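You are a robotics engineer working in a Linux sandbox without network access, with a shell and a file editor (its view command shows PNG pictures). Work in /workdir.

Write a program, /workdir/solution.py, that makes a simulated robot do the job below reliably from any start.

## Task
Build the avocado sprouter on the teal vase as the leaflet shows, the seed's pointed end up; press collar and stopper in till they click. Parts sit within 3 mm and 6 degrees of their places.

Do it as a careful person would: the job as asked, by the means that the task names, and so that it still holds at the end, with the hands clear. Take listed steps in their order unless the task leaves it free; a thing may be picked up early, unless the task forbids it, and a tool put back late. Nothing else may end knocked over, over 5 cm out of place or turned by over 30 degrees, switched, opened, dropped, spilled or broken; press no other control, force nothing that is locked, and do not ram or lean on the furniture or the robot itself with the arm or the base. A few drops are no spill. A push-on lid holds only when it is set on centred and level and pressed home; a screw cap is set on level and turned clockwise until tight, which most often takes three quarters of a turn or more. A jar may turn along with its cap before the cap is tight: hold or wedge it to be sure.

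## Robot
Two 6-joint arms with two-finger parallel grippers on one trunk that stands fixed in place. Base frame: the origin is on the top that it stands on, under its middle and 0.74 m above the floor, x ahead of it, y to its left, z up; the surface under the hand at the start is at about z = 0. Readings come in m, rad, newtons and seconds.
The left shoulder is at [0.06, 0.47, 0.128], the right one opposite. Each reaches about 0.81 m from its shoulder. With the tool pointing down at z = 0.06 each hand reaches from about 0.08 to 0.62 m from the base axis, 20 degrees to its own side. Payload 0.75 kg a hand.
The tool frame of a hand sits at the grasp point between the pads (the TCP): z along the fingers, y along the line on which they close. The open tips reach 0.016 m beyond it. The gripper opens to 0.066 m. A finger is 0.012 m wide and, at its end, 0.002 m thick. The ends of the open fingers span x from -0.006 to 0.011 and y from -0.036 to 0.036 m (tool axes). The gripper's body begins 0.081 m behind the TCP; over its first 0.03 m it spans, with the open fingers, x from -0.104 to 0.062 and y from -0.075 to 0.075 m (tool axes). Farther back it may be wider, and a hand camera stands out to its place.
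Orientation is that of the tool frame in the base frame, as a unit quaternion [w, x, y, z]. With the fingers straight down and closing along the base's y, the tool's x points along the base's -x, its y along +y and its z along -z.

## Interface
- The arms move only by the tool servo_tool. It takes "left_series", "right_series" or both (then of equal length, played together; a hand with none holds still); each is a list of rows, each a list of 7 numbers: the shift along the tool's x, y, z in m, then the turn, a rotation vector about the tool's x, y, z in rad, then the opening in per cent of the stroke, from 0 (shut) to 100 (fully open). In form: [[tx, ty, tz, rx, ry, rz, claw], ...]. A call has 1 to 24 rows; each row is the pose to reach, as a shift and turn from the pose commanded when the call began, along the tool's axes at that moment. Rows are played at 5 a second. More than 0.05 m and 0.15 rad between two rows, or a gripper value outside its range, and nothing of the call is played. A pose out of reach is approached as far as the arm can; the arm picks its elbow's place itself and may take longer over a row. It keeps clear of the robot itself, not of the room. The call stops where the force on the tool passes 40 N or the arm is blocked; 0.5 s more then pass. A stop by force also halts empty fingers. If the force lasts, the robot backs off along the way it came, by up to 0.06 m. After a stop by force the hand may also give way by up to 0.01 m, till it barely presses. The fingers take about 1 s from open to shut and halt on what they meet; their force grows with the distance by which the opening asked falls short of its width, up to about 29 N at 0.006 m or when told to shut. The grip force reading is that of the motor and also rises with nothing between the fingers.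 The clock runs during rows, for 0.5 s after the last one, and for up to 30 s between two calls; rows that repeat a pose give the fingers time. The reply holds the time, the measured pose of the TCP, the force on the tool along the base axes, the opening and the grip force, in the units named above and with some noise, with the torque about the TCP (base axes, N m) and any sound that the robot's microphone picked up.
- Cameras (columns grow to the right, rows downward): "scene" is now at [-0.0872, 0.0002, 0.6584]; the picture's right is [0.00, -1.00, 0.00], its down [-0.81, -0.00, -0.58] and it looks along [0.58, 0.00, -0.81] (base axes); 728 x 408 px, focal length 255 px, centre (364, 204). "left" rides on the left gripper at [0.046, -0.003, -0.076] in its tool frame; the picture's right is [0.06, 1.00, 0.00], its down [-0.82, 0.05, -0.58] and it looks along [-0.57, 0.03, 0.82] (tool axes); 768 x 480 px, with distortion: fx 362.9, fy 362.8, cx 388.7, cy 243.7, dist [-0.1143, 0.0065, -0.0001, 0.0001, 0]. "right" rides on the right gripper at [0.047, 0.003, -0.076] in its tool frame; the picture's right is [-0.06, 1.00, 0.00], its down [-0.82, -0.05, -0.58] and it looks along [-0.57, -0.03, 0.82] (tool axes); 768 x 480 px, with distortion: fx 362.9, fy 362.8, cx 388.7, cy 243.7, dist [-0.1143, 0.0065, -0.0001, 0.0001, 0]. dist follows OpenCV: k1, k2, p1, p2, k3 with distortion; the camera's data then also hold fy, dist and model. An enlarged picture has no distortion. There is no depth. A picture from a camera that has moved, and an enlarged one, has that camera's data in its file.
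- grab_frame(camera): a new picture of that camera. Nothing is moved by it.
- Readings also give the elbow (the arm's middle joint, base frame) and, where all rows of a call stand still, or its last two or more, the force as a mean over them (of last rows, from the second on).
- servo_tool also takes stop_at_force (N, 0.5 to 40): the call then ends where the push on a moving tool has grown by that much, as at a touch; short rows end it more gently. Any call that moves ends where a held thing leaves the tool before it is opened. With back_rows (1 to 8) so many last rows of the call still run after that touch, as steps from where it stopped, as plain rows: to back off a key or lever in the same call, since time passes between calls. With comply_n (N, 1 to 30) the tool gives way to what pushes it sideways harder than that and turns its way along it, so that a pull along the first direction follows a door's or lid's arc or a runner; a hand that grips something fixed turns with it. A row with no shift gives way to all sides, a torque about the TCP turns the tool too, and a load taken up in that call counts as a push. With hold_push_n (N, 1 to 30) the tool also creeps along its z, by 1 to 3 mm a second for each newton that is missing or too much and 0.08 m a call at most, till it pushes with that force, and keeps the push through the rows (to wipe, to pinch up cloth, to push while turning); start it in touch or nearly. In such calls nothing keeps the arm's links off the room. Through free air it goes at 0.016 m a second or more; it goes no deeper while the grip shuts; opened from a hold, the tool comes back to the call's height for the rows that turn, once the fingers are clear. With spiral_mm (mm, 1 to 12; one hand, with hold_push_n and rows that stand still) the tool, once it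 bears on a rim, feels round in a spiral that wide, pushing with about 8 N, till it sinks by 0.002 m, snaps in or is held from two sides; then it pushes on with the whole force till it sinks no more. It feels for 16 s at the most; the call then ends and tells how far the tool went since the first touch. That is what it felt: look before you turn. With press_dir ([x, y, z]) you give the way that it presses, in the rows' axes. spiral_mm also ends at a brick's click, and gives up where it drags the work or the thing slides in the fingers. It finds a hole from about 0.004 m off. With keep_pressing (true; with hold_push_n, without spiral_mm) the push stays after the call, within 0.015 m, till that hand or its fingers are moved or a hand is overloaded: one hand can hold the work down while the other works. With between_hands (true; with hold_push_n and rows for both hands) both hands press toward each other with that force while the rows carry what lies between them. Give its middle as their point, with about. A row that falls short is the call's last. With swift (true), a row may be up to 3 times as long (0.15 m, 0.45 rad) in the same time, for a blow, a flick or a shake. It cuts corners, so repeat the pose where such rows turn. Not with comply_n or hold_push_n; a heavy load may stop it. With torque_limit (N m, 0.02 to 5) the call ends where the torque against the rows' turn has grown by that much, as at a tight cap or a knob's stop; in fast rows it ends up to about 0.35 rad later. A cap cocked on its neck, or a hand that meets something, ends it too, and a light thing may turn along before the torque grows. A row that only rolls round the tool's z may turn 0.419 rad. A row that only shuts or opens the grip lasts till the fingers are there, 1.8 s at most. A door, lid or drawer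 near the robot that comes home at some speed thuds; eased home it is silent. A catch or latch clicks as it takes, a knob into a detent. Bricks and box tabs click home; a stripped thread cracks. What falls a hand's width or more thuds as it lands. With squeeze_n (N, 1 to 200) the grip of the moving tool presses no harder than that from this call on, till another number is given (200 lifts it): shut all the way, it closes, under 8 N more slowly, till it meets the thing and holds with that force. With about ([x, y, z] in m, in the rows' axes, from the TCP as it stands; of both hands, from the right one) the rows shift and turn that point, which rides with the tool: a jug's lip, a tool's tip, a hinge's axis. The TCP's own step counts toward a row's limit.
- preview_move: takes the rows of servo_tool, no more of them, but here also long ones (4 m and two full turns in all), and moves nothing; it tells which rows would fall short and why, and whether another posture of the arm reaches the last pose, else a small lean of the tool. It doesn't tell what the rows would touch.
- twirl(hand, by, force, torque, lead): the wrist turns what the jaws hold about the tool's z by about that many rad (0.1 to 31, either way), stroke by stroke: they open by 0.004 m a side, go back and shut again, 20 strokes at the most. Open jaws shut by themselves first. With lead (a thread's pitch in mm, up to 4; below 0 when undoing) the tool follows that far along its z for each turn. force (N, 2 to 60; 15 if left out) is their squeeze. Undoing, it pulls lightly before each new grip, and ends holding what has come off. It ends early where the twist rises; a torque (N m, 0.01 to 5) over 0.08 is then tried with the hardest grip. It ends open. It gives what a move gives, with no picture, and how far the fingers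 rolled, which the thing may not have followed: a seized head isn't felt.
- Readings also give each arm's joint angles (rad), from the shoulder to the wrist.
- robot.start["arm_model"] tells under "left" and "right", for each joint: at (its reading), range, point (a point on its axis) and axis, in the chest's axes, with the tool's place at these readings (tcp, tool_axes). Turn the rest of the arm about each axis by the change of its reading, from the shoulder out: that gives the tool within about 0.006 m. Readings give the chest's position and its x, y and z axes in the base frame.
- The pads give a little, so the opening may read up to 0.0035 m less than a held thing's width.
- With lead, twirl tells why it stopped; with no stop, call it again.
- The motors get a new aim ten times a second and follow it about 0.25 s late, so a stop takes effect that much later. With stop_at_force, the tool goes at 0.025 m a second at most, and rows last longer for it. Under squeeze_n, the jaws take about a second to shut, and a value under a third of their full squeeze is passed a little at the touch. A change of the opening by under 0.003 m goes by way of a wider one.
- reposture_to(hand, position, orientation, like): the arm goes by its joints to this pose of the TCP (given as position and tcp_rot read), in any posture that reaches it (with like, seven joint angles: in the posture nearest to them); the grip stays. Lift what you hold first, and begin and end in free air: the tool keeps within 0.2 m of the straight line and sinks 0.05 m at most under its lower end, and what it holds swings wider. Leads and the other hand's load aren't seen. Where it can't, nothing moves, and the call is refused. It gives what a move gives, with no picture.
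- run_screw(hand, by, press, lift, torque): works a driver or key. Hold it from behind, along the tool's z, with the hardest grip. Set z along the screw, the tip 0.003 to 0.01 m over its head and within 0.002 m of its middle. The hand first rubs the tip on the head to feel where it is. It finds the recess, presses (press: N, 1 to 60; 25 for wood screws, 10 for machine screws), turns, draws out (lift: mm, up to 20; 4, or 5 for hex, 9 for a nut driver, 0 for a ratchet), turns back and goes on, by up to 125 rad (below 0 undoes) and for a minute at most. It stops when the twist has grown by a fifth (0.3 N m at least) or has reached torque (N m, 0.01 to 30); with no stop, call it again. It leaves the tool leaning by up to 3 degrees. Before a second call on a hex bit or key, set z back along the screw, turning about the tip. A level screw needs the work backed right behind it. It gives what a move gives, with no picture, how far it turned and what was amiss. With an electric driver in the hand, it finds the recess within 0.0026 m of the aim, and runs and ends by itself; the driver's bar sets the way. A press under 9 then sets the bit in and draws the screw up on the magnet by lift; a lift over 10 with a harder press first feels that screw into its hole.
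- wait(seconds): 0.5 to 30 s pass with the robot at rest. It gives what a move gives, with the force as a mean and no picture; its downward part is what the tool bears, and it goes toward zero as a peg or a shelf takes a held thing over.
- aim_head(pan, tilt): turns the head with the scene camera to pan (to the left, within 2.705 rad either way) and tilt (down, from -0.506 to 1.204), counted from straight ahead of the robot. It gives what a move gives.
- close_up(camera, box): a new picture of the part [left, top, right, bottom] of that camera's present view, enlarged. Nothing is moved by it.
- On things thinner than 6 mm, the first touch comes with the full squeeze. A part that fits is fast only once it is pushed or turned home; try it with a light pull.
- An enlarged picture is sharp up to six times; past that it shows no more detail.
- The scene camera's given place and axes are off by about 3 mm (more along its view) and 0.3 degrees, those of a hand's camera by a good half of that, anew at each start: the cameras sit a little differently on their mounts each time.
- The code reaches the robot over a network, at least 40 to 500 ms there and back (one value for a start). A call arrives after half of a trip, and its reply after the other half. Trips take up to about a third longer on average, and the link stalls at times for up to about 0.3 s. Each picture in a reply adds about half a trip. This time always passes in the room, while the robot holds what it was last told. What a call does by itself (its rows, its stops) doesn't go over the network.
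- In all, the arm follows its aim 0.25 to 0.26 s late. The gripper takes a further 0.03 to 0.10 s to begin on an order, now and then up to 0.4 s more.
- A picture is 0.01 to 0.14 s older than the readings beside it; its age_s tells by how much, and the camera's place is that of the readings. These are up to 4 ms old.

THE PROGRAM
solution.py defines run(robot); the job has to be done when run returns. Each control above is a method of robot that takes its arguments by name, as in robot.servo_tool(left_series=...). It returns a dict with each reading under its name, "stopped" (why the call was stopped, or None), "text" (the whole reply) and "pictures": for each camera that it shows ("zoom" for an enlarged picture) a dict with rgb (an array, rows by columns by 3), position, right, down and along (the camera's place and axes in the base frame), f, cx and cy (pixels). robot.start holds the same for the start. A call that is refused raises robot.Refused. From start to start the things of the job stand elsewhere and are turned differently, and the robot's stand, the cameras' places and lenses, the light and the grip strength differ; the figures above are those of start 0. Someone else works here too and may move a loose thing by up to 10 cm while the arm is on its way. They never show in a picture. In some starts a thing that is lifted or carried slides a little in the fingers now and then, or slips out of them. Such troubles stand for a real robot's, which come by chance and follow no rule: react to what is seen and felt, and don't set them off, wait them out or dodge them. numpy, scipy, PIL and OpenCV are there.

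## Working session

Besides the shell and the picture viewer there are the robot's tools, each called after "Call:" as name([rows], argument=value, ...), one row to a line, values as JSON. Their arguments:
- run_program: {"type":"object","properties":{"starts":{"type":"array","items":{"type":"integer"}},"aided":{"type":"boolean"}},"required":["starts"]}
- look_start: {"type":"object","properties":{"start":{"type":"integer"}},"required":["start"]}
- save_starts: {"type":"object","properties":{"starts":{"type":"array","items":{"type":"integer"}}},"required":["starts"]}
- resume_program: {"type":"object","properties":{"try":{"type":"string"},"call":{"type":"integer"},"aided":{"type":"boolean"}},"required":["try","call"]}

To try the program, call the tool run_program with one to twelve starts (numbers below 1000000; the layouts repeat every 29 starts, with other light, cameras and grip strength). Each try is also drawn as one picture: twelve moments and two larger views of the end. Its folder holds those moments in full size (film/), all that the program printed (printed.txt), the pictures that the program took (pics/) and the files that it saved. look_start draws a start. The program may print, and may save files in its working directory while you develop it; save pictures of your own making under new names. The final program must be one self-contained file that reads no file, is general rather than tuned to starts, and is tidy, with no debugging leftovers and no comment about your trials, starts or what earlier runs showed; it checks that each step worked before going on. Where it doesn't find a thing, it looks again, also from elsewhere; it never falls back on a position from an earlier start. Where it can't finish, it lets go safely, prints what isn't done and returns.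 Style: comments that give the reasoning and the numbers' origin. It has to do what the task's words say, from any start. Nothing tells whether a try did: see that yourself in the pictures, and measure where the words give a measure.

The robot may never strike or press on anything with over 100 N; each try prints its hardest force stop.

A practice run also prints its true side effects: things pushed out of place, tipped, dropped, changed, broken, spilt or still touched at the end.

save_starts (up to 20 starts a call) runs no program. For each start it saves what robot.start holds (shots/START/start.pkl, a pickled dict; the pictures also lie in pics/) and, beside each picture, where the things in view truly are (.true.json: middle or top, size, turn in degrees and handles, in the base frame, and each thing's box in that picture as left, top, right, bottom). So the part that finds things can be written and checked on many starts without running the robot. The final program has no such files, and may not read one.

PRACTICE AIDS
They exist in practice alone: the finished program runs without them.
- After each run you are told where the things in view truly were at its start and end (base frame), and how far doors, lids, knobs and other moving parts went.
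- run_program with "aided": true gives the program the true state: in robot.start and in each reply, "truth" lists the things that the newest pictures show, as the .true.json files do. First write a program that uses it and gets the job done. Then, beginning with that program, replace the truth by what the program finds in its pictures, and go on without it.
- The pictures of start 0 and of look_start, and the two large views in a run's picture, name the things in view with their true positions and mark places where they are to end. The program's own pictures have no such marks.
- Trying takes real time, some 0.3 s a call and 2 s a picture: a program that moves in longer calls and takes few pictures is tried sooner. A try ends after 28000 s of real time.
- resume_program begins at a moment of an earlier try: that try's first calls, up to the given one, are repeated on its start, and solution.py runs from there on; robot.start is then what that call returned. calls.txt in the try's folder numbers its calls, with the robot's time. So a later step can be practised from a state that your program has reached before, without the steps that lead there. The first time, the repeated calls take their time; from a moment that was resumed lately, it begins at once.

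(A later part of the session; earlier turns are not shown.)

View /tmp/v/a.png

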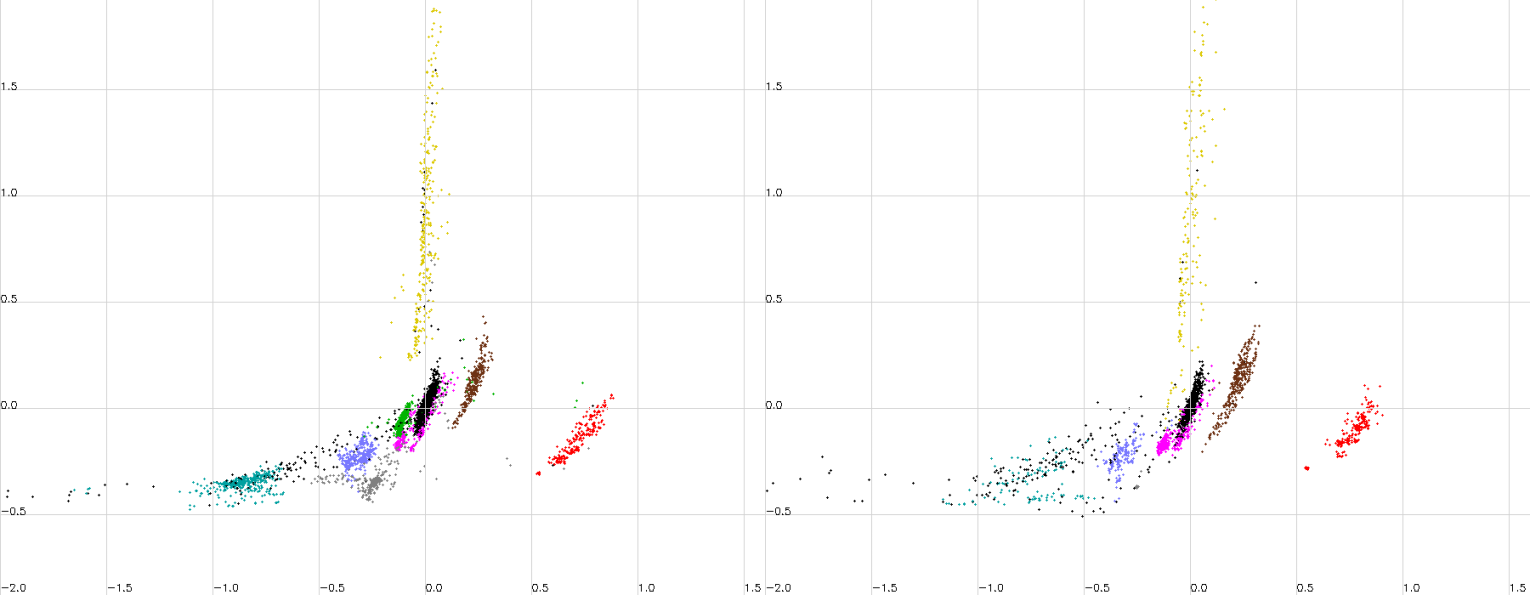

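View /tmp/v/b.png

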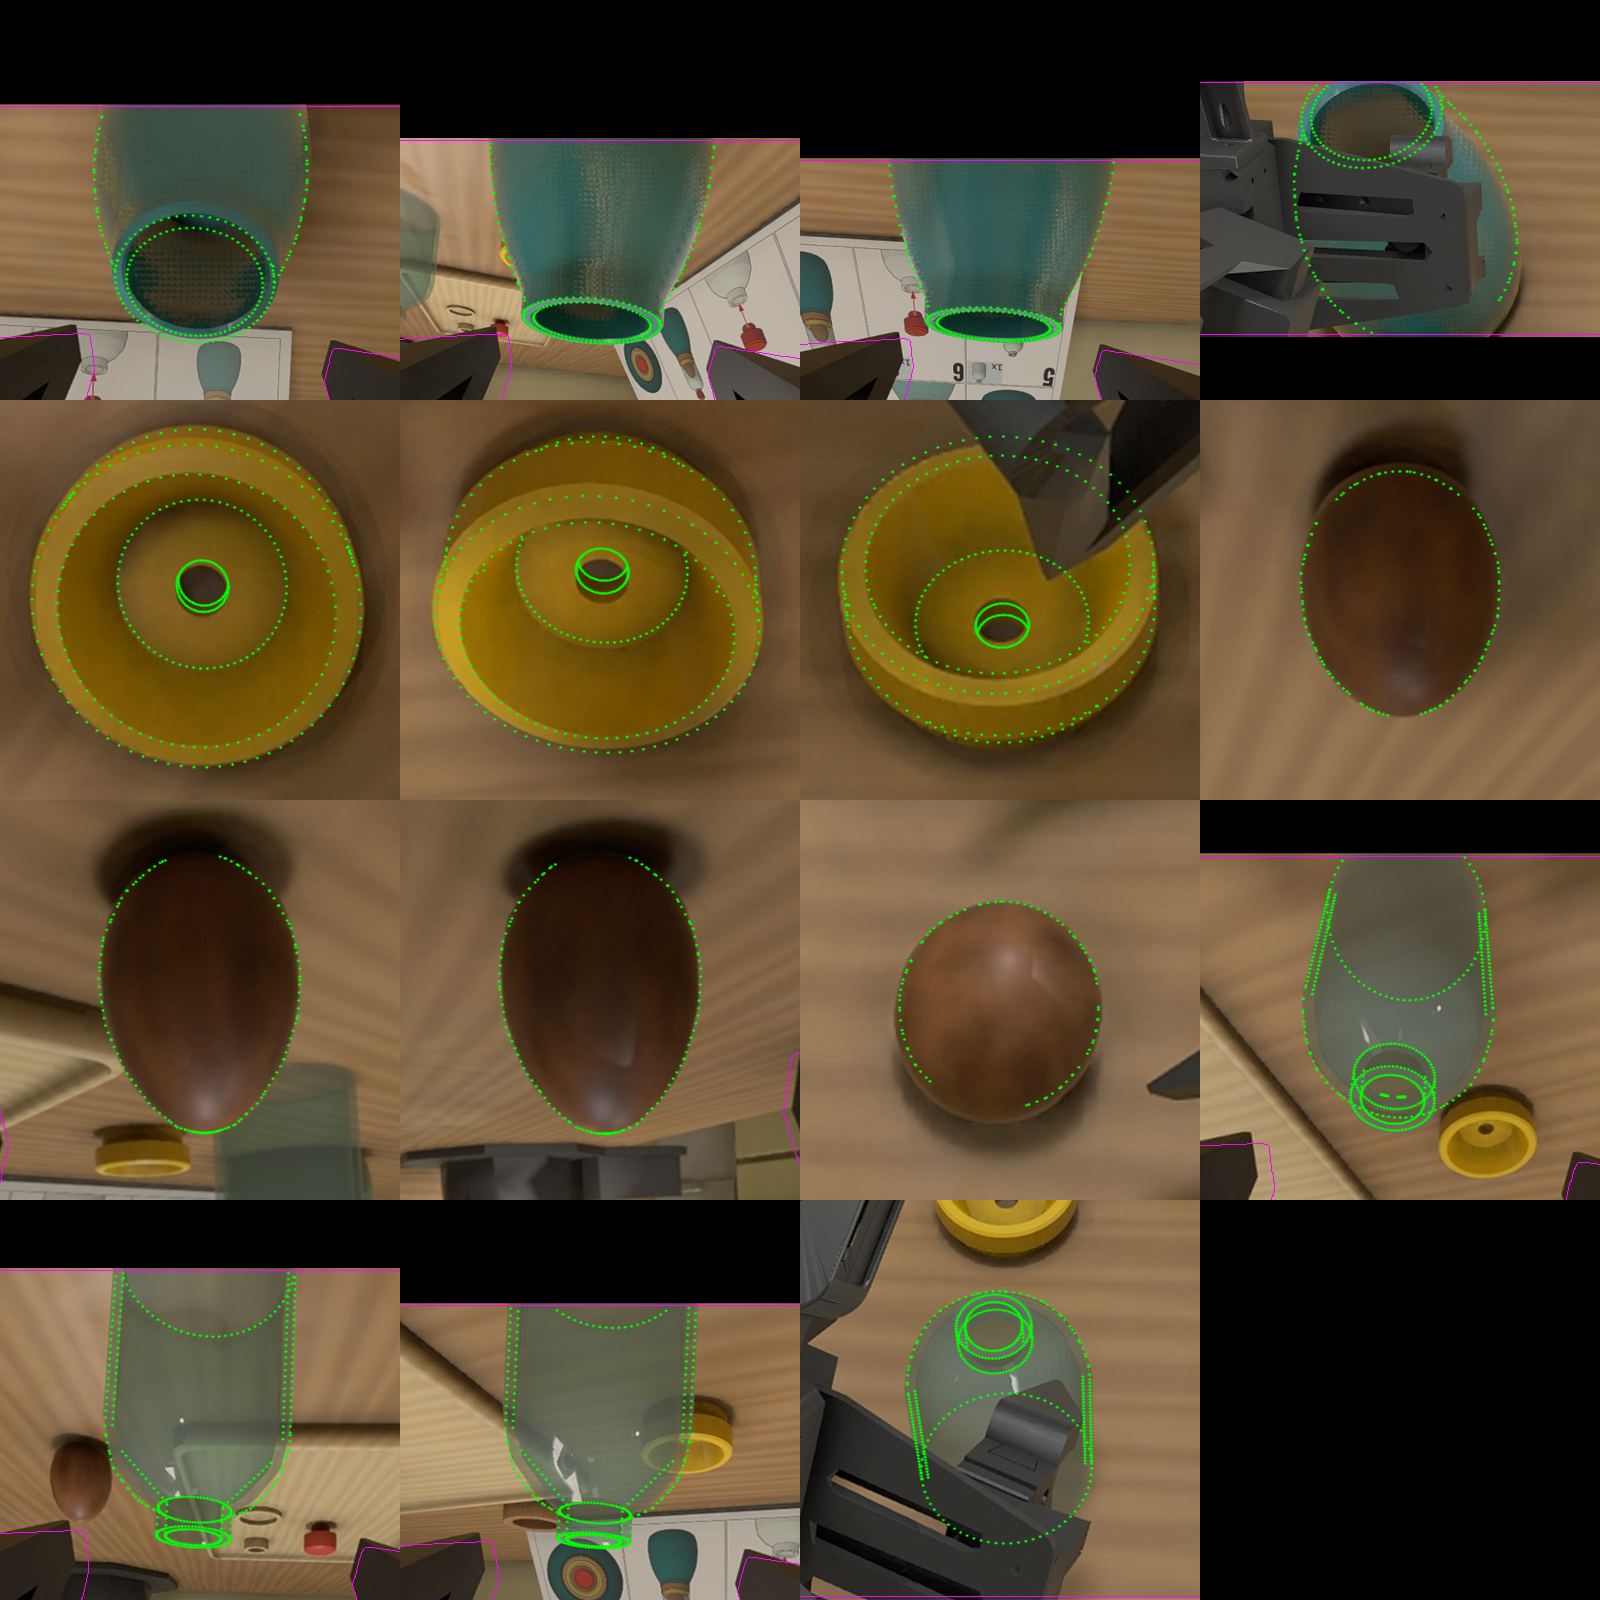

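```bash
cd /workdir && ls && wc -l src/* dev/* && cat src/10_geometry.py src/20_shapes.py src/22_sections.py
```

```text
dev
lay.py
mont.py
pics
runs
shots
solution.py
src
start0
  128 src/10_geometry.py
  118 src/20_shapes.py
    9 src/22_sections.py
   65 src/30_fit.py
  226 src/40_arm.py
  224 src/50_calib.py
  157 src/60_room.py
   27 dev/base0.py
   27 dev/dyn0.py
   10 dev/dyn1.py
   22 dev/e1.py
   34 dev/e2.py
   13 dev/e3.py
   51 dev/e4.py
   12 dev/e5.py
   35 dev/fit0.py
   17 dev/kin0.py
   18 dev/lib.py
   92 dev/loc0.py
   12 dev/t1.py
   14 dev/t2.py
   15 dev/t3.py
   27 dev/t4.py
    9 dev/t5.py
 1362 total
import cv2
import numpy as np
from scipy.spatial.transform import Rotation

MM = 0.001
DEG = np.pi / 180
UP = np.array([0.0, 0.0, 1.0])


class Setback(Exception):
    """A step did not work; the job looks at the table afresh and tries again."""


# ------------------------------------------------------------------ geometry

def turn(vector):
    """Rotation matrices of rotation vectors."""
    vector = np.asarray(vector, float)
    return Rotation.from_rotvec(vector.reshape(-1, 3)).as_matrix().reshape(vector.shape + (3,))


def turn_vector(matrix):
    return Rotation.from_matrix(matrix).as_rotvec()


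def about_y(angle):
    return turn(np.multiply.outer(angle, [0.0, 1.0, 0.0]))


def about_z(angle):
    return turn(np.multiply.outer(angle, UP))


def apply(matrices, vectors):
    return np.einsum("...ij,...j->...i", matrices, vectors)


def length(vectors):
    return np.linalg.norm(vectors, axis=-1)


def unit(vectors):
    return vectors / np.maximum(length(vectors), 1e-12)[..., None]


def angle_between(a, b):
    return np.arctan2(length(np.cross(a, b)), a @ b)


def swing(a, b):
    """The smallest rotation that takes direction a to direction b."""
    axis = np.cross(a, b)
    if length(axis) < 1e-9:
        axis = np.cross(a, np.eye(3)[np.argmin(np.abs(a))])
    return turn(unit(axis) * angle_between(a, b))


def heading(angle):
    """Level unit vectors, counted from straight ahead towards the left."""
    return np.stack([np.cos(angle), np.sin(angle), 0 * angle], -1)


def on_plane(origin, rays, z=0.0):
    """Where rays meet the level plane at height z."""
    return origin + rays * ((z - origin[..., 2]) / np.minimum(rays[..., 2], -1e-3))[..., None]


def level_grid(low, count, step, z=0.0):
    """Points of a level grid; rows run along x and columns along y."""
    x, y = np.meshgrid(low[0] + step * np.arange(count[0]),
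                       low[1] + step * np.arange(count[1]), indexing="ij")
    return np.stack([x, y, np.full_like(x, z)], -1)


# ------------------------------------------------------------------ pictures

def sample(image, pixels):
    """Interpolated values at a 2-D array of (column, row) places; zero outside."""
    return cv2.remap(image, pixels.astype(np.float32), None, cv2.INTER_LINEAR)


def blur(image, sigma):
    return cv2.GaussianBlur(image, (0, 0), sigma)


class View:
    """A picture with its camera; p and R are replaced by the calibrated pose."""

    def __init__(self, picture):
        self.rgb = picture["rgb"]
        self.log = np.log(self.rgb.astype(np.float32) + 12)  # the offset tames grain in the dark
        self.p = np.array(picture["position"], float)
        axes = np.array([picture[key] for key in ("right", "down", "along")]).T
        self.R = Rotation.from_matrix(axes).as_matrix()
        self.focal = np.array([picture["f"], picture.get("fy", picture["f"])])
        self.centre = np.array([picture["cx"], picture["cy"]]) - 0.5
        self.radial = np.array(picture.get("dist", np.zeros(5)))[[0, 1, 4]]
        self.size = np.array(self.rgb.shape[1::-1])
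        # 1 where the picture can be used: off its border and not behind the fingers.
        self.open = np.zeros(self.rgb.shape[:2], np.float32)
        self.open[3:-3, 3:-3] = 1

    def _stretch(self, xy):
        # The lens polynomial folds back far outside the picture, hence the cap.
        r2 = np.minimum((xy * xy).sum(-1, keepdims=True), 3.0)
        return 1 + r2 * (self.radial[0] + r2 * (self.radial[1] + r2 * self.radial[2]))

    def project(self, points, pose=None):
        p, R = pose or (self.p, self.R)
        local = (points - p) @ R
        xy = local[..., :2] / np.maximum(local[..., 2:], 1e-3)
        if self.radial.any():
            xy = xy * self._stretch(xy)
        return xy * self.focal + self.centre

    def rays(self, pixels):
        seen = (np.asarray(pixels, float) - self.centre) / self.focal
        xy = seen
        for _ in range(12):
            xy = seen / self._stretch(xy)
        return unit(np.concatenate([xy, np.ones_like(xy[..., :1])], -1)) @ self.R.T

    def scale(self, point):
        """Pixels per metre at a point."""
        return self.focal[0] / max((point - self.p) @ self.R[:, 2], 0.02)

    def shows(self, points):
        return sample(self.open, self.project(np.reshape(points, (1, -1, 3))))[0] > 0.99


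# ------------------------------------------------------------------ the parts

class Shape:
    """A turned part. Its half section is a closed run of strokes of (radius, height) in mm,
    from the foot up the outside; a stroke is smooth, and strokes meet in visible creases."""

    def __init__(self, name, strokes, faint=(), glass=False):
        self.name, self.glass = name, glass
        strokes = [np.array(stroke, float).reshape(-1, 2) * MM for stroke in strokes]
        self.section = np.concatenate(strokes)
        self.radius, self.height = self.section.max(0)
        # Stacked drums (radius, low, high) that hold the part, for keeping clear of it.
        outside = self.section[:np.argmax(self.section[:, 1]) + 1]
        levels = np.linspace(0, self.height, 2 + int(self.height / 0.025))
        self.drums = [(np.interp(np.linspace(low, high, 9), *outside.T[::-1]).max(), low, high)
                      for low, high in zip(levels, levels[1:])]
        ends = [stroke[:1] for stroke in strokes[1:] + strokes[:1]]
        self.flanks = [self._flank(np.concatenate(pair)) for pair in zip(strokes, ends)]
        self.creases = [stroke[0] for i, stroke in enumerate(strokes)
                        if stroke[0, 0] > 0 and i not in faint]

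    def _flank(self, corners):
        """Points and outward normals along one stroke."""
        sides = np.diff(corners, axis=0)
        run = np.r_[0, np.cumsum(length(sides))]
        count = max(1, int(run[-1] / (self.radius / 14)))
        at = (np.arange(count) + 0.5) * run[-1] / count
        normals = unit(sides[:, ::-1] * [1, -1])
        middles = (run[1:] + run[:-1]) / 2
        return (np.stack([np.interp(at, run, c) for c in corners.T], -1),
                unit(np.stack([np.interp(at, middles, c) for c in normals.T], -1)))

    def edges(self, eye):
        """Points on the creases and the outline seen from eye, and the way across each edge."""
        ring = heading(np.linspace(0, 2 * np.pi, 72, endpoint=False))
        reach, bearing = np.hypot(*eye[:2]) + 1e-9, np.arctan2(eye[1], eye[0])
        points, across = [], []
        for radius, height in self.creases:
            points.append(ring * radius + UP * height)
            across.append(unit(np.cross(np.cross(UP, ring), eye - points[-1])))
        for place, normal in self.flanks:
            # The outline is where the surface turns away from the eye. It is sought round
            # the axis where it runs lengthwise, and along the section where it runs round.
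            level = (normal * place).sum(1) - normal[:, 1] * eye[2]
            cosine = level / (reach * normal[:, 0] + 1e-12)
            rows = np.flatnonzero(np.abs(cosine) < 1)
            found = [(place[rows], normal[rows], heading(bearing + side * np.arccos(cosine[rows])))
                     for side in (-1, 1)]
            facing = np.outer(normal[:, 0], ring @ eye) - level[:, None]
            rows, columns = np.nonzero(facing[1:] * facing[:-1] < 0)
            share = facing[rows, columns] / (facing[rows, columns] - facing[rows + 1, columns])
            found.append((place[rows] + share[:, None] * (place[rows + 1] - place[rows]),
                          unit(normal[rows] + normal[rows + 1]), ring[columns]))
            for at, out, way in found:
                points.append(way * at[:, :1] + UP * at[:, 1:])
                across.append(way * out[:, :1] + UP * out[:, 1:])
        return np.concatenate(points), np.concatenate(across)

    def hides(self, points, eye):
        """Whether the wall lies between each point and the eye (ray against cone, side by side)."""
        if self.glass:
            return np.zeros(len(points), bool)
        way = unit(eye - points)
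        r0, z0 = self.section.T
        dr, dz = (np.roll(self.section, -1, 0) - self.section).T
        dz = np.where(np.abs(dz) < 1e-6, 1e-6, dz)
        start, growth = r0 + (points[:, 2:] - z0) * dr / dz, way[:, 2:] * dr / dz
        a = (way[:, :2] ** 2).sum(1, keepdims=True) - growth ** 2
        b = (way[:, :2] * points[:, :2]).sum(1, keepdims=True) - start * growth
        c = (points[:, :2] ** 2).sum(1, keepdims=True) - start ** 2
        square = b * b - a * c
        hidden = np.zeros(len(points), bool)
        for side in (-1, 1):
            far = (-b + side * np.sqrt(np.abs(square))) / (a + 1e-12)
            share = (points[:, 2:] + far * way[:, 2:] - z0) / dz
            # Grazing hits are the outline itself, not something in front of it.
            steep = square > (0.2 * (r0 + share * dr)) ** 2 * (1 + (dr / dz) ** 2)
            hidden |= (steep & (far > 0.3 * MM) & (share >= 0) & (share <= 1)).any(1)
        return hidden


class Body:
    """A part with the middle of its foot at p and its axis pointing to its top."""

    def __init__(self, shape, p, axis=UP, score=0.0):
        self.shape, self.p, self.axis = shape, np.array(p, float), unit(np.array(axis, float))
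        self.score = score  # the share of its edges that the pictures confirmed

    def at(self, height):
        return self.p + self.axis * height

    @property
    def middle(self):
        return self.at(self.shape.height / 2)

    def carried(self, p, R):
        """The body, given in the frame (p, R), in the frame outside."""
        return Body(self.shape, p + R @ self.p, R @ self.axis, self.score)

    def within(self, p, R):
        """The body in the frame (p, R)."""
        return self.carried(-R.T @ p, R.T)

    def hides(self, points, eye):
        R = swing(UP, self.axis)
        return self.shape.hides((points - self.p) @ R, (eye - self.p) @ R)

    def edges(self, view, others=()):
        """The edges that this view can show."""
        R = swing(UP, self.axis)
        points, across = self.shape.edges((view.p - self.p) @ R)
        points, across = self.p + points @ R.T, across @ R.T
        keep = view.shows(points)
        for body in (self, *others):
            keep[keep] = ~body.hides(points[keep], view.p)
        return points[keep], across[keep]


VASE = Shape("vase", [(0, 0), [(35, 0), (42, 8), (46, 22), (47, 38), (45.5, 56), (41, 76), (34, 94)], (28.5, 104), (28.5, 112), (24.5, 112), (24, 60), (0, 60)], faint=(1, 2, 5))
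COLLAR = Shape("collar", [(19.5, 0), (23.5, 0), (23.5, 7), (28.5, 7), (28.5, 22), (20.3, 22), (19.5, 21)])
CRADLE = Shape("cradle", [(4, 0), (19, 0), (19, 8), (23, 8), (23, 19), (19.5, 19), (13, 4), (4, 3)])
SEED = Shape("seed", [[(0, 0), (5, 0.5), (9, 2.5), (13, 7), (15.7, 13), (16.5, 19), (15.7, 26), (13, 33), (9, 39), (5, 42.7), (2, 43.8)], (0, 44)])
DOME = Shape("dome", [(24.5, 0), [(26.5, 0), (26.5, 50), (26.5, 55), (24, 64), (18, 71)], (10.5, 75), (10.5, 83), (8, 83), (8, 73), (24.5, 55)], faint=(0, 5, 6), glass=True)
STOPPER = Shape("stopper", [(0, 0), (6.5, 0), (7.5, 1.5), (7.5, 9), (13, 9), (13, 21), (11, 23), (0, 23)])
PARTS = (COLLAR, CRADLE, SEED, DOME, STOPPER)
```

```bash
cd /workdir && cat src/30_fit.py src/40_arm.py
```

```text
# ------------------------------------------------------------------ fitting parts to pictures

def edge_offsets(view, points, across, reach):
    """How far (m) across each edge point the picture's nearest good edge lies, and its weight."""
    pixels = view.project(points)
    along = unit(view.project(points + 1e-4 * np.cross(across, unit(view.p - points))) - pixels)
    normal = along[:, ::-1] * [1, -1]
    gain = ((view.project(points + 1e-4 * across) - pixels) * normal).sum(1) / 1e-4
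    spread = np.maximum(reach * np.abs(gain), 0.8)
    half = int(min(2.2 * np.median(spread), 45)) + 5
    steps = np.arange(-half, half + 1)
    line = pixels[:, None] + steps[:, None] * normal[:, None]
    colour = np.mean([sample(view.log, line + k * along[:, None]) for k in (-2, -1, 0, 1, 2)], 0)
    # The wider slope is taken off, so that soft shadows and wood grain count for little.
    kernel = np.array([[0.15, 0.2, -0.35, -0.55, 0, 0.55, 0.35, -0.2, -0.15]], np.float32)
    strength = length(cv2.filter2D(colour, -1, kernel))
    usable = cv2.erode(sample(view.open, line), np.ones((1, 9), np.uint8)) > 0.99
    before, here, after = strength[:, 3:-5], strength[:, 4:-4], strength[:, 5:-3]
    # The kernel rings beside a strong edge; only the strongest answer within 4 px is a peak.
    highest = cv2.dilate(strength, np.ones((1, 9), np.uint8))[:, 4:-4]
    peak = (here >= before) & (here > after) & (here > 0.55 * highest) & usable[:, 4:-4]
    clear = here ** 2 / (here ** 2 + 0.06 ** 2)  # 0.06: three times the pictures' grain
    worth = peak * clear * np.exp(-0.5 * (steps[4:-4] / spread[:, None]) ** 2)
    best = np.arange(len(points)), np.argmax(worth * here ** 0.3, 1)
    bend = np.minimum(before[best] + after[best] - 2 * here[best], -1e-6)
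    offset = steps[4:-4][best[1]] + np.clip((before[best] - after[best]) / (2 * bend), -1, 1)
    return offset / gain, peak[best] * clear[best]


def fit(guess, views, shift, lean, reach=2.5 * MM, others=()):
    """Pull a body onto its edges in the views. shift (m) and lean (rad) tell how far the
    guess may be off along and about the base axes; as matrices, along their columns."""
    slack = np.zeros((6, 6))
    for block, given in ((slice(0, 3), shift), (slice(3, 6), lean)):
        slack[block, block] = given if np.ndim(given) == 2 else np.eye(3) * given
    body, state = Body(guess.shape, guess.p, guess.axis), np.zeros(6)
    for window in np.geomspace(reach, 0.3 * MM, 6):
        rows, misses, weights, widths = [], [], [], []
        for view in views:
            points, across = body.edges(view, others)
            if len(points) < 8:
                continue
            miss, weight = edge_offsets(view, points, across, window)
            rows.append(np.c_[across, np.cross(points - body.middle, across)] @ slack)
            misses.append(miss)
            weights.append(weight)
            widths.append(np.full(len(miss), max(window / 2, 0.7 / view.scale(body.middle))))
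        if not rows:
            return body
        rows, misses, weights, widths = map(np.concatenate, (rows, misses, weights, widths))
        step = np.zeros(6)
        for _ in range(5):
            trust = weights / (1 + ((misses - rows @ step) / widths) ** 2)
            # Neighbouring points err together, so about nine of them count as one.
            weighted = rows.T * trust / (3 * widths) ** 2
            step = np.linalg.solve(weighted @ rows + np.eye(6), weighted @ misses - state)
        state += step
        change = slack @ state
        axis = turn(change[3:]) @ guess.axis
        score = np.mean(weights * (np.abs(misses - rows @ step) < 1.6 * widths))
        body = Body(guess.shape, guess.middle + change[:3] - axis * guess.shape.height / 2,
                    axis, score)
    return body


# ------------------------------------------------------------------ the arms

STROKE = 66 * MM
# Half the band (rad) in which each joint's friction holds it against its command, a little
# under what reversing the joint shows, so that making up for it never overshoots.
STICTION = np.array([1.5, 9.5, 5.0, 1.5, 2.0, 1.5]) * 1e-3
# Joint ranges used: inside the stops, and off the stretched elbow and the straight wrist,
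# where the robot's own solver would fall short.
JOINT_LOW = np.array([-2.6, -1.2, 0.55, -1.75, 0.25, -2.85])
JOINT_HIGH = np.array([2.6, 1.12, 2.9, 1.75, 2.08, 2.85])
# Per arm: six joint offsets, the sag of joints 2 to 5 per metre of lever, and the shift and
# turn of the camera on its mount. These are their expected sizes, from the robot's data sheet.
ARM_DOUBT = np.r_[[4 * DEG] * 6, [0.08] * 4, [2 * MM] * 3, [0.2 * DEG] * 3]
# Corners of the +y finger in the tool frame, with y counted from its pad.
FINGER = np.array([[-4, 0, 16], [6, 0, 16], [-4, 2, 16], [6, 2, 16], [-24, 0, -50],
                   [30, 0, -48], [-24, 22, -50], [30, 22, -48]]) * MM


def hand_axes(yaw, pitch):
    """The tool pointing down, then leant by pitch to point along yaw, with the camera below."""
    return about_z(yaw) @ about_y(np.pi - np.asarray(pitch))


class Arm:
    """One arm. Joints are kept with the right arm's signs, which makes both arms alike.
    Poses and 'true' joints are those of the real hand; 'read' joints are the motors'."""

    def __init__(self, robot, side):
        self.robot, self.side = robot, side
        model = robot.start["arm_model"][side]
        points = np.array(model["point"] + [model["tcp"]]) + robot.start["chest position"]
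        sign = np.sign(model["axis"][0][2])
        self.signs = np.array([sign, 1, 1, sign, 1, sign])
        self.shoulder = points[1]
        self.links = length(np.diff(points[[1, 3, 5, 7]], axis=0))
        upper = about_z(-sign * model["at"][0]) @ (points[3] - points[1])
        self.crook = np.arctan2(upper[0], upper[2]) - model["at"][1]
        self.errors = np.zeros(len(ARM_DOUBT))
        self.opening = STROKE
        self.load = None  # the held part, in the tool frame
        self.sounds = ""
        self.note(robot.start)
        self.aim = self.read.copy()  # the joints last commanded
        self.wound = np.zeros(6)  # how far each command leads its joint
        view, (p, R) = View(robot.start["pictures"][side]), self.forward(self.read)
        self.mount = R.T @ (view.p - p), R.T @ view.R

    def frames(self, q):
        """Shoulder, elbow, wrist and TCP, the six joint axes and the tool's axes."""
        waist = about_z(q[..., 0])
        forearm = waist @ about_y(q[..., 1] + q[..., 2]) @ about_z(q[..., 3])
        tool = forearm @ about_y(q[..., 4]) @ about_z(q[..., 5])
        elbow = self.shoulder + (waist @ about_y(q[..., 1] + self.crook))[..., 2] * self.links[0]
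        wrist = elbow + forearm[..., 2] * self.links[1]
        points = [self.shoulder + 0 * elbow, elbow, wrist, wrist + tool[..., 2] * self.links[2]]
        axes = [waist[..., 2], waist[..., 1], waist[..., 1],
                forearm[..., 2], forearm[..., 1], tool[..., 2]]
        return np.stack(points, -2), np.stack(axes, -2), tool

    def forward(self, q):
        points, _, tool = self.frames(q)
        return points[..., 3, :], tool

    def jacobian(self, q, back=0.0):
        """Per joint, the speed of the point that lies back behind the TCP, and the turn."""
        points, axes, tool = self.frames(q)
        lever = (points[..., 3, :] - back * tool[..., 2])[..., None, :] \
            - points[..., [0, 0, 1, 2, 2, 2], :]
        return np.concatenate([np.cross(axes, lever), axes], -1)

    def inverse(self, p, R):
        """Joints for a pose, elbow up; a pose out of reach gives the stretched elbow."""
        upper, fore, hand = self.links
        wrist = p - R[..., 2] * hand - self.shoulder
        waist = np.arctan2(wrist[..., 1], wrist[..., 0])
        cosine = np.clip((length(wrist) ** 2 - upper ** 2 - fore ** 2) / (2 * upper * fore), -1, 1)
        bend = np.arccos(cosine)
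        lean = np.arctan2(length(wrist[..., :2]), wrist[..., 2]) \
            - np.arctan2(fore * np.sin(bend), upper + fore * cosine)
        M = np.swapaxes(about_z(waist) @ about_y(lean + bend), -1, -2) @ R
        return np.stack([waist, lean - self.crook, bend + self.crook,
                         np.arctan2(M[..., 1, 2], M[..., 0, 2]),
                         np.arccos(np.clip(M[..., 2, 2], -1, 1)),
                         np.arctan2(M[..., 2, 1], -M[..., 2, 0])], -1)

    def true_joints(self, read, errors=None):
        errors = self.errors if errors is None else errors
        # The hand's weight acts about 0.1 m behind the TCP.
        lever = -self.jacobian(read, 0.1)[..., 1:5, 2]
        q = read + errors[..., :6]
        q[..., 1:5] += errors[..., 6:10] * lever
        return q

    def read_joints(self, true):
        read = true
        for _ in range(3):
            read = read + true - self.true_joints(read)
        return read

    def camera(self, read, errors=None):
        errors = self.errors if errors is None else errors
        p, R = self.forward(self.true_joints(read, errors))
        return (p + apply(R, self.mount[0] + errors[..., 10:13]),
                R @ turn(errors[..., 13:]) @ self.mount[1])

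    @property
    def joints(self):
        return self.true_joints(self.read)

    @property
    def pose(self):
        return self.forward(self.joints)

    def sharpen(self, q, p, R, doubt):
        """Joint readings come rounded to 0.1 degree; the pose, read to 0.1 mm, refines them."""
        now_p, now_R = self.forward(q)
        weight = 1 / np.repeat([0.05 * MM, doubt], 3)
        rows = np.r_[self.jacobian(q).T * weight[:, None], np.eye(6) / 1e-3]
        miss = np.r_[np.r_[p - now_p, turn_vector(R @ now_R.T)] * weight, np.zeros(6)]
        return q + np.linalg.lstsq(rows, miss, rcond=None)[0]

    def note(self, reply):
        w, *xyz = reply[self.side + "_tcp_rot"]
        q = np.array(reply[self.side + "_joint angles"])[[0, 1, 3, 4, 5, 6]] * self.signs
        self.read = self.sharpen(q, np.array(reply[self.side + "_position"]),
                                 Rotation.from_quat([*xyz, w]).as_matrix(), 1e-3)
        self.width = reply[self.side + "_grip_width"]
        self.force = np.array(reply[self.side + "_wrist_force"])
        self.reply = reply

    def rows(self, aims):
        """Rows that lead from the present command through the given read joints."""
        p0, R0 = self.forward(self.aim)
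        claw = float(np.clip(100 * self.opening / STROKE, 0, 100))
        return [[*map(float, R0.T @ (p - p0)), *map(float, turn_vector(R0.T @ R)), claw]
                for p, R in zip(*self.forward(np.array(aims)))]

    def play(self, aims, **options):
        """Command the given read joints, one a row; tells whether all of them were played."""
        for first in range(0, len(aims), 24):
            batch = aims[first:first + 24]
            reply = self.robot.servo_tool(**{self.side + "_series": self.rows(batch)}, **options)
            before = self.read
            self.note(reply)
            self.wound = np.clip(self.wound + (batch[-1] - self.aim) - (self.read - before),
                                 -STICTION, STICTION)
            last = batch[-1] - (batch[-4] if len(batch) > 3 else self.aim)
            driven = (np.abs(self.read - before) > 0.004) & (np.abs(last) > 0.004)
            self.wound[driven] = (np.sign(last) * STICTION)[driven]
            self.aim = np.array(batch[-1])
            if reply["stopped"] or "short" in reply["text"]:
                print("STOP", reply["stopped"], [l for l in reply["text"].split("\n") if "short" in l])  # DEBUG
                self.aim, self.wound = self.read.copy(), np.zeros(6)
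                return False
        return True

    def follow(self, path, speed=0.15):
        """Run through true joints at about speed (m/s), easing in and out."""
        aims = self.read_joints(np.array(path))
        last = aims[-1] - (aims[-2] if len(aims) > 1 else self.read)
        aims[-1] += np.clip(last / 0.004, -1, 1) * STICTION
        aims = between(np.r_[[self.aim], aims], 0.02)
        p, R = self.forward(aims)
        # A row lasts 0.2 s; the 0.11 rad keep it under the 0.15 that a row may turn.
        cost = np.max([length(np.diff(p, axis=0)) / (0.2 * speed),
                       length(turn_vector(np.swapaxes(R[:-1], 1, 2) @ R[1:])) / 0.11,
                       np.abs(np.diff(aims, axis=0)).max(1) / 0.13], 0)
        run = np.r_[0, np.cumsum(cost)]
        pace = np.r_[0.4, np.ones(int(np.ceil(run[-1]))), 0.5, 0.15, 0]
        at = np.cumsum(pace) * run[-1] / pace.sum()
        if not self.play(np.stack([np.interp(at, run, joint) for joint in aims.T], -1)):
            raise Setback(f"the {self.side} arm was stopped: {self.reply['stopped']}")

    def nudge(self, p, R, gain=1.0):
        """One short move towards a pose, with each joint's friction made up for."""
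        miss = self.read_joints(self.inverse(p, R)) - self.read
        # Joints that are within a milliradian are left as they are wound.
        need = np.clip((np.abs(miss) - 0.0007) / 0.001, 0, 1)
        step = gain * miss + need * (np.sign(miss) * STICTION - self.wound)
        count = 1 + int(np.abs(step).max() / 0.02)
        shares = np.minimum(np.arange(1, count + 2) / count, 1)
        return self.play(self.aim + np.outer(shares, step))

    def settle(self, p, R, within=0.7 * MM, tries=10):
        """Nudge until the TCP is there: every move lands some tenths of a mm off by chance."""
        for _ in range(tries):
            now_p, now_R = self.pose
            miss = length((p - now_p) * [1, 1, 0.7])
            if miss < within and length(turn_vector(R @ now_R.T)) < 0.7 * DEG:
                return True
            if not self.nudge(p, R, 0.9 if miss > 2.5 * MM else 0.6):
                raise Setback(f"the {self.side} arm was stopped: {self.reply['stopped']}")
        return False

    def grip(self, opening, **options):
        self.opening = opening
        self.play([self.aim] * 3, **options)

    def look(self, box=None):
        """A picture of this hand's camera, or of a part of its view."""
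        if box is None:
            view = View(self.robot.grab_frame(camera=self.side)["pictures"][self.side])
        else:
            view = View(self.robot.close_up(camera=self.side, box=box)["pictures"]["zoom"])
        R = view.R @ self.mount[1].T
        self.read = self.sharpen(self.read, view.p - R @ self.mount[0], R, 3e-4)
        view.read = self.read
        # The fingers are drawn in as read: they and the camera are off together.
        p, R = self.forward(self.read)
        for side in (-1, 1):
            corners = p + (FINGER + [0, self.width / 2, 0]) * [1, side, 1] @ R.T
            shares = np.linspace(0, 1, 9)[:, None, None, None]
            pixels = view.project((corners * shares + corners[:, None] * (1 - shares)).reshape(-1, 3))
            outline = cv2.convexHull(np.int32(np.clip(pixels, -5000, 5000)))
            cv2.fillConvexPoly(view.open, outline, 0)
        view.p, view.R = self.camera(self.read)
        return view


def between(path, step):
    """The path with points put in, so that no joint moves more than step between two."""
    pieces = [np.linspace(a, b, 2 + int(np.abs(b - a).max() / step))[1:]
              for a, b in zip(path[:-1], path[1:])]
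    return np.concatenate([[path[0]], *pieces])
```

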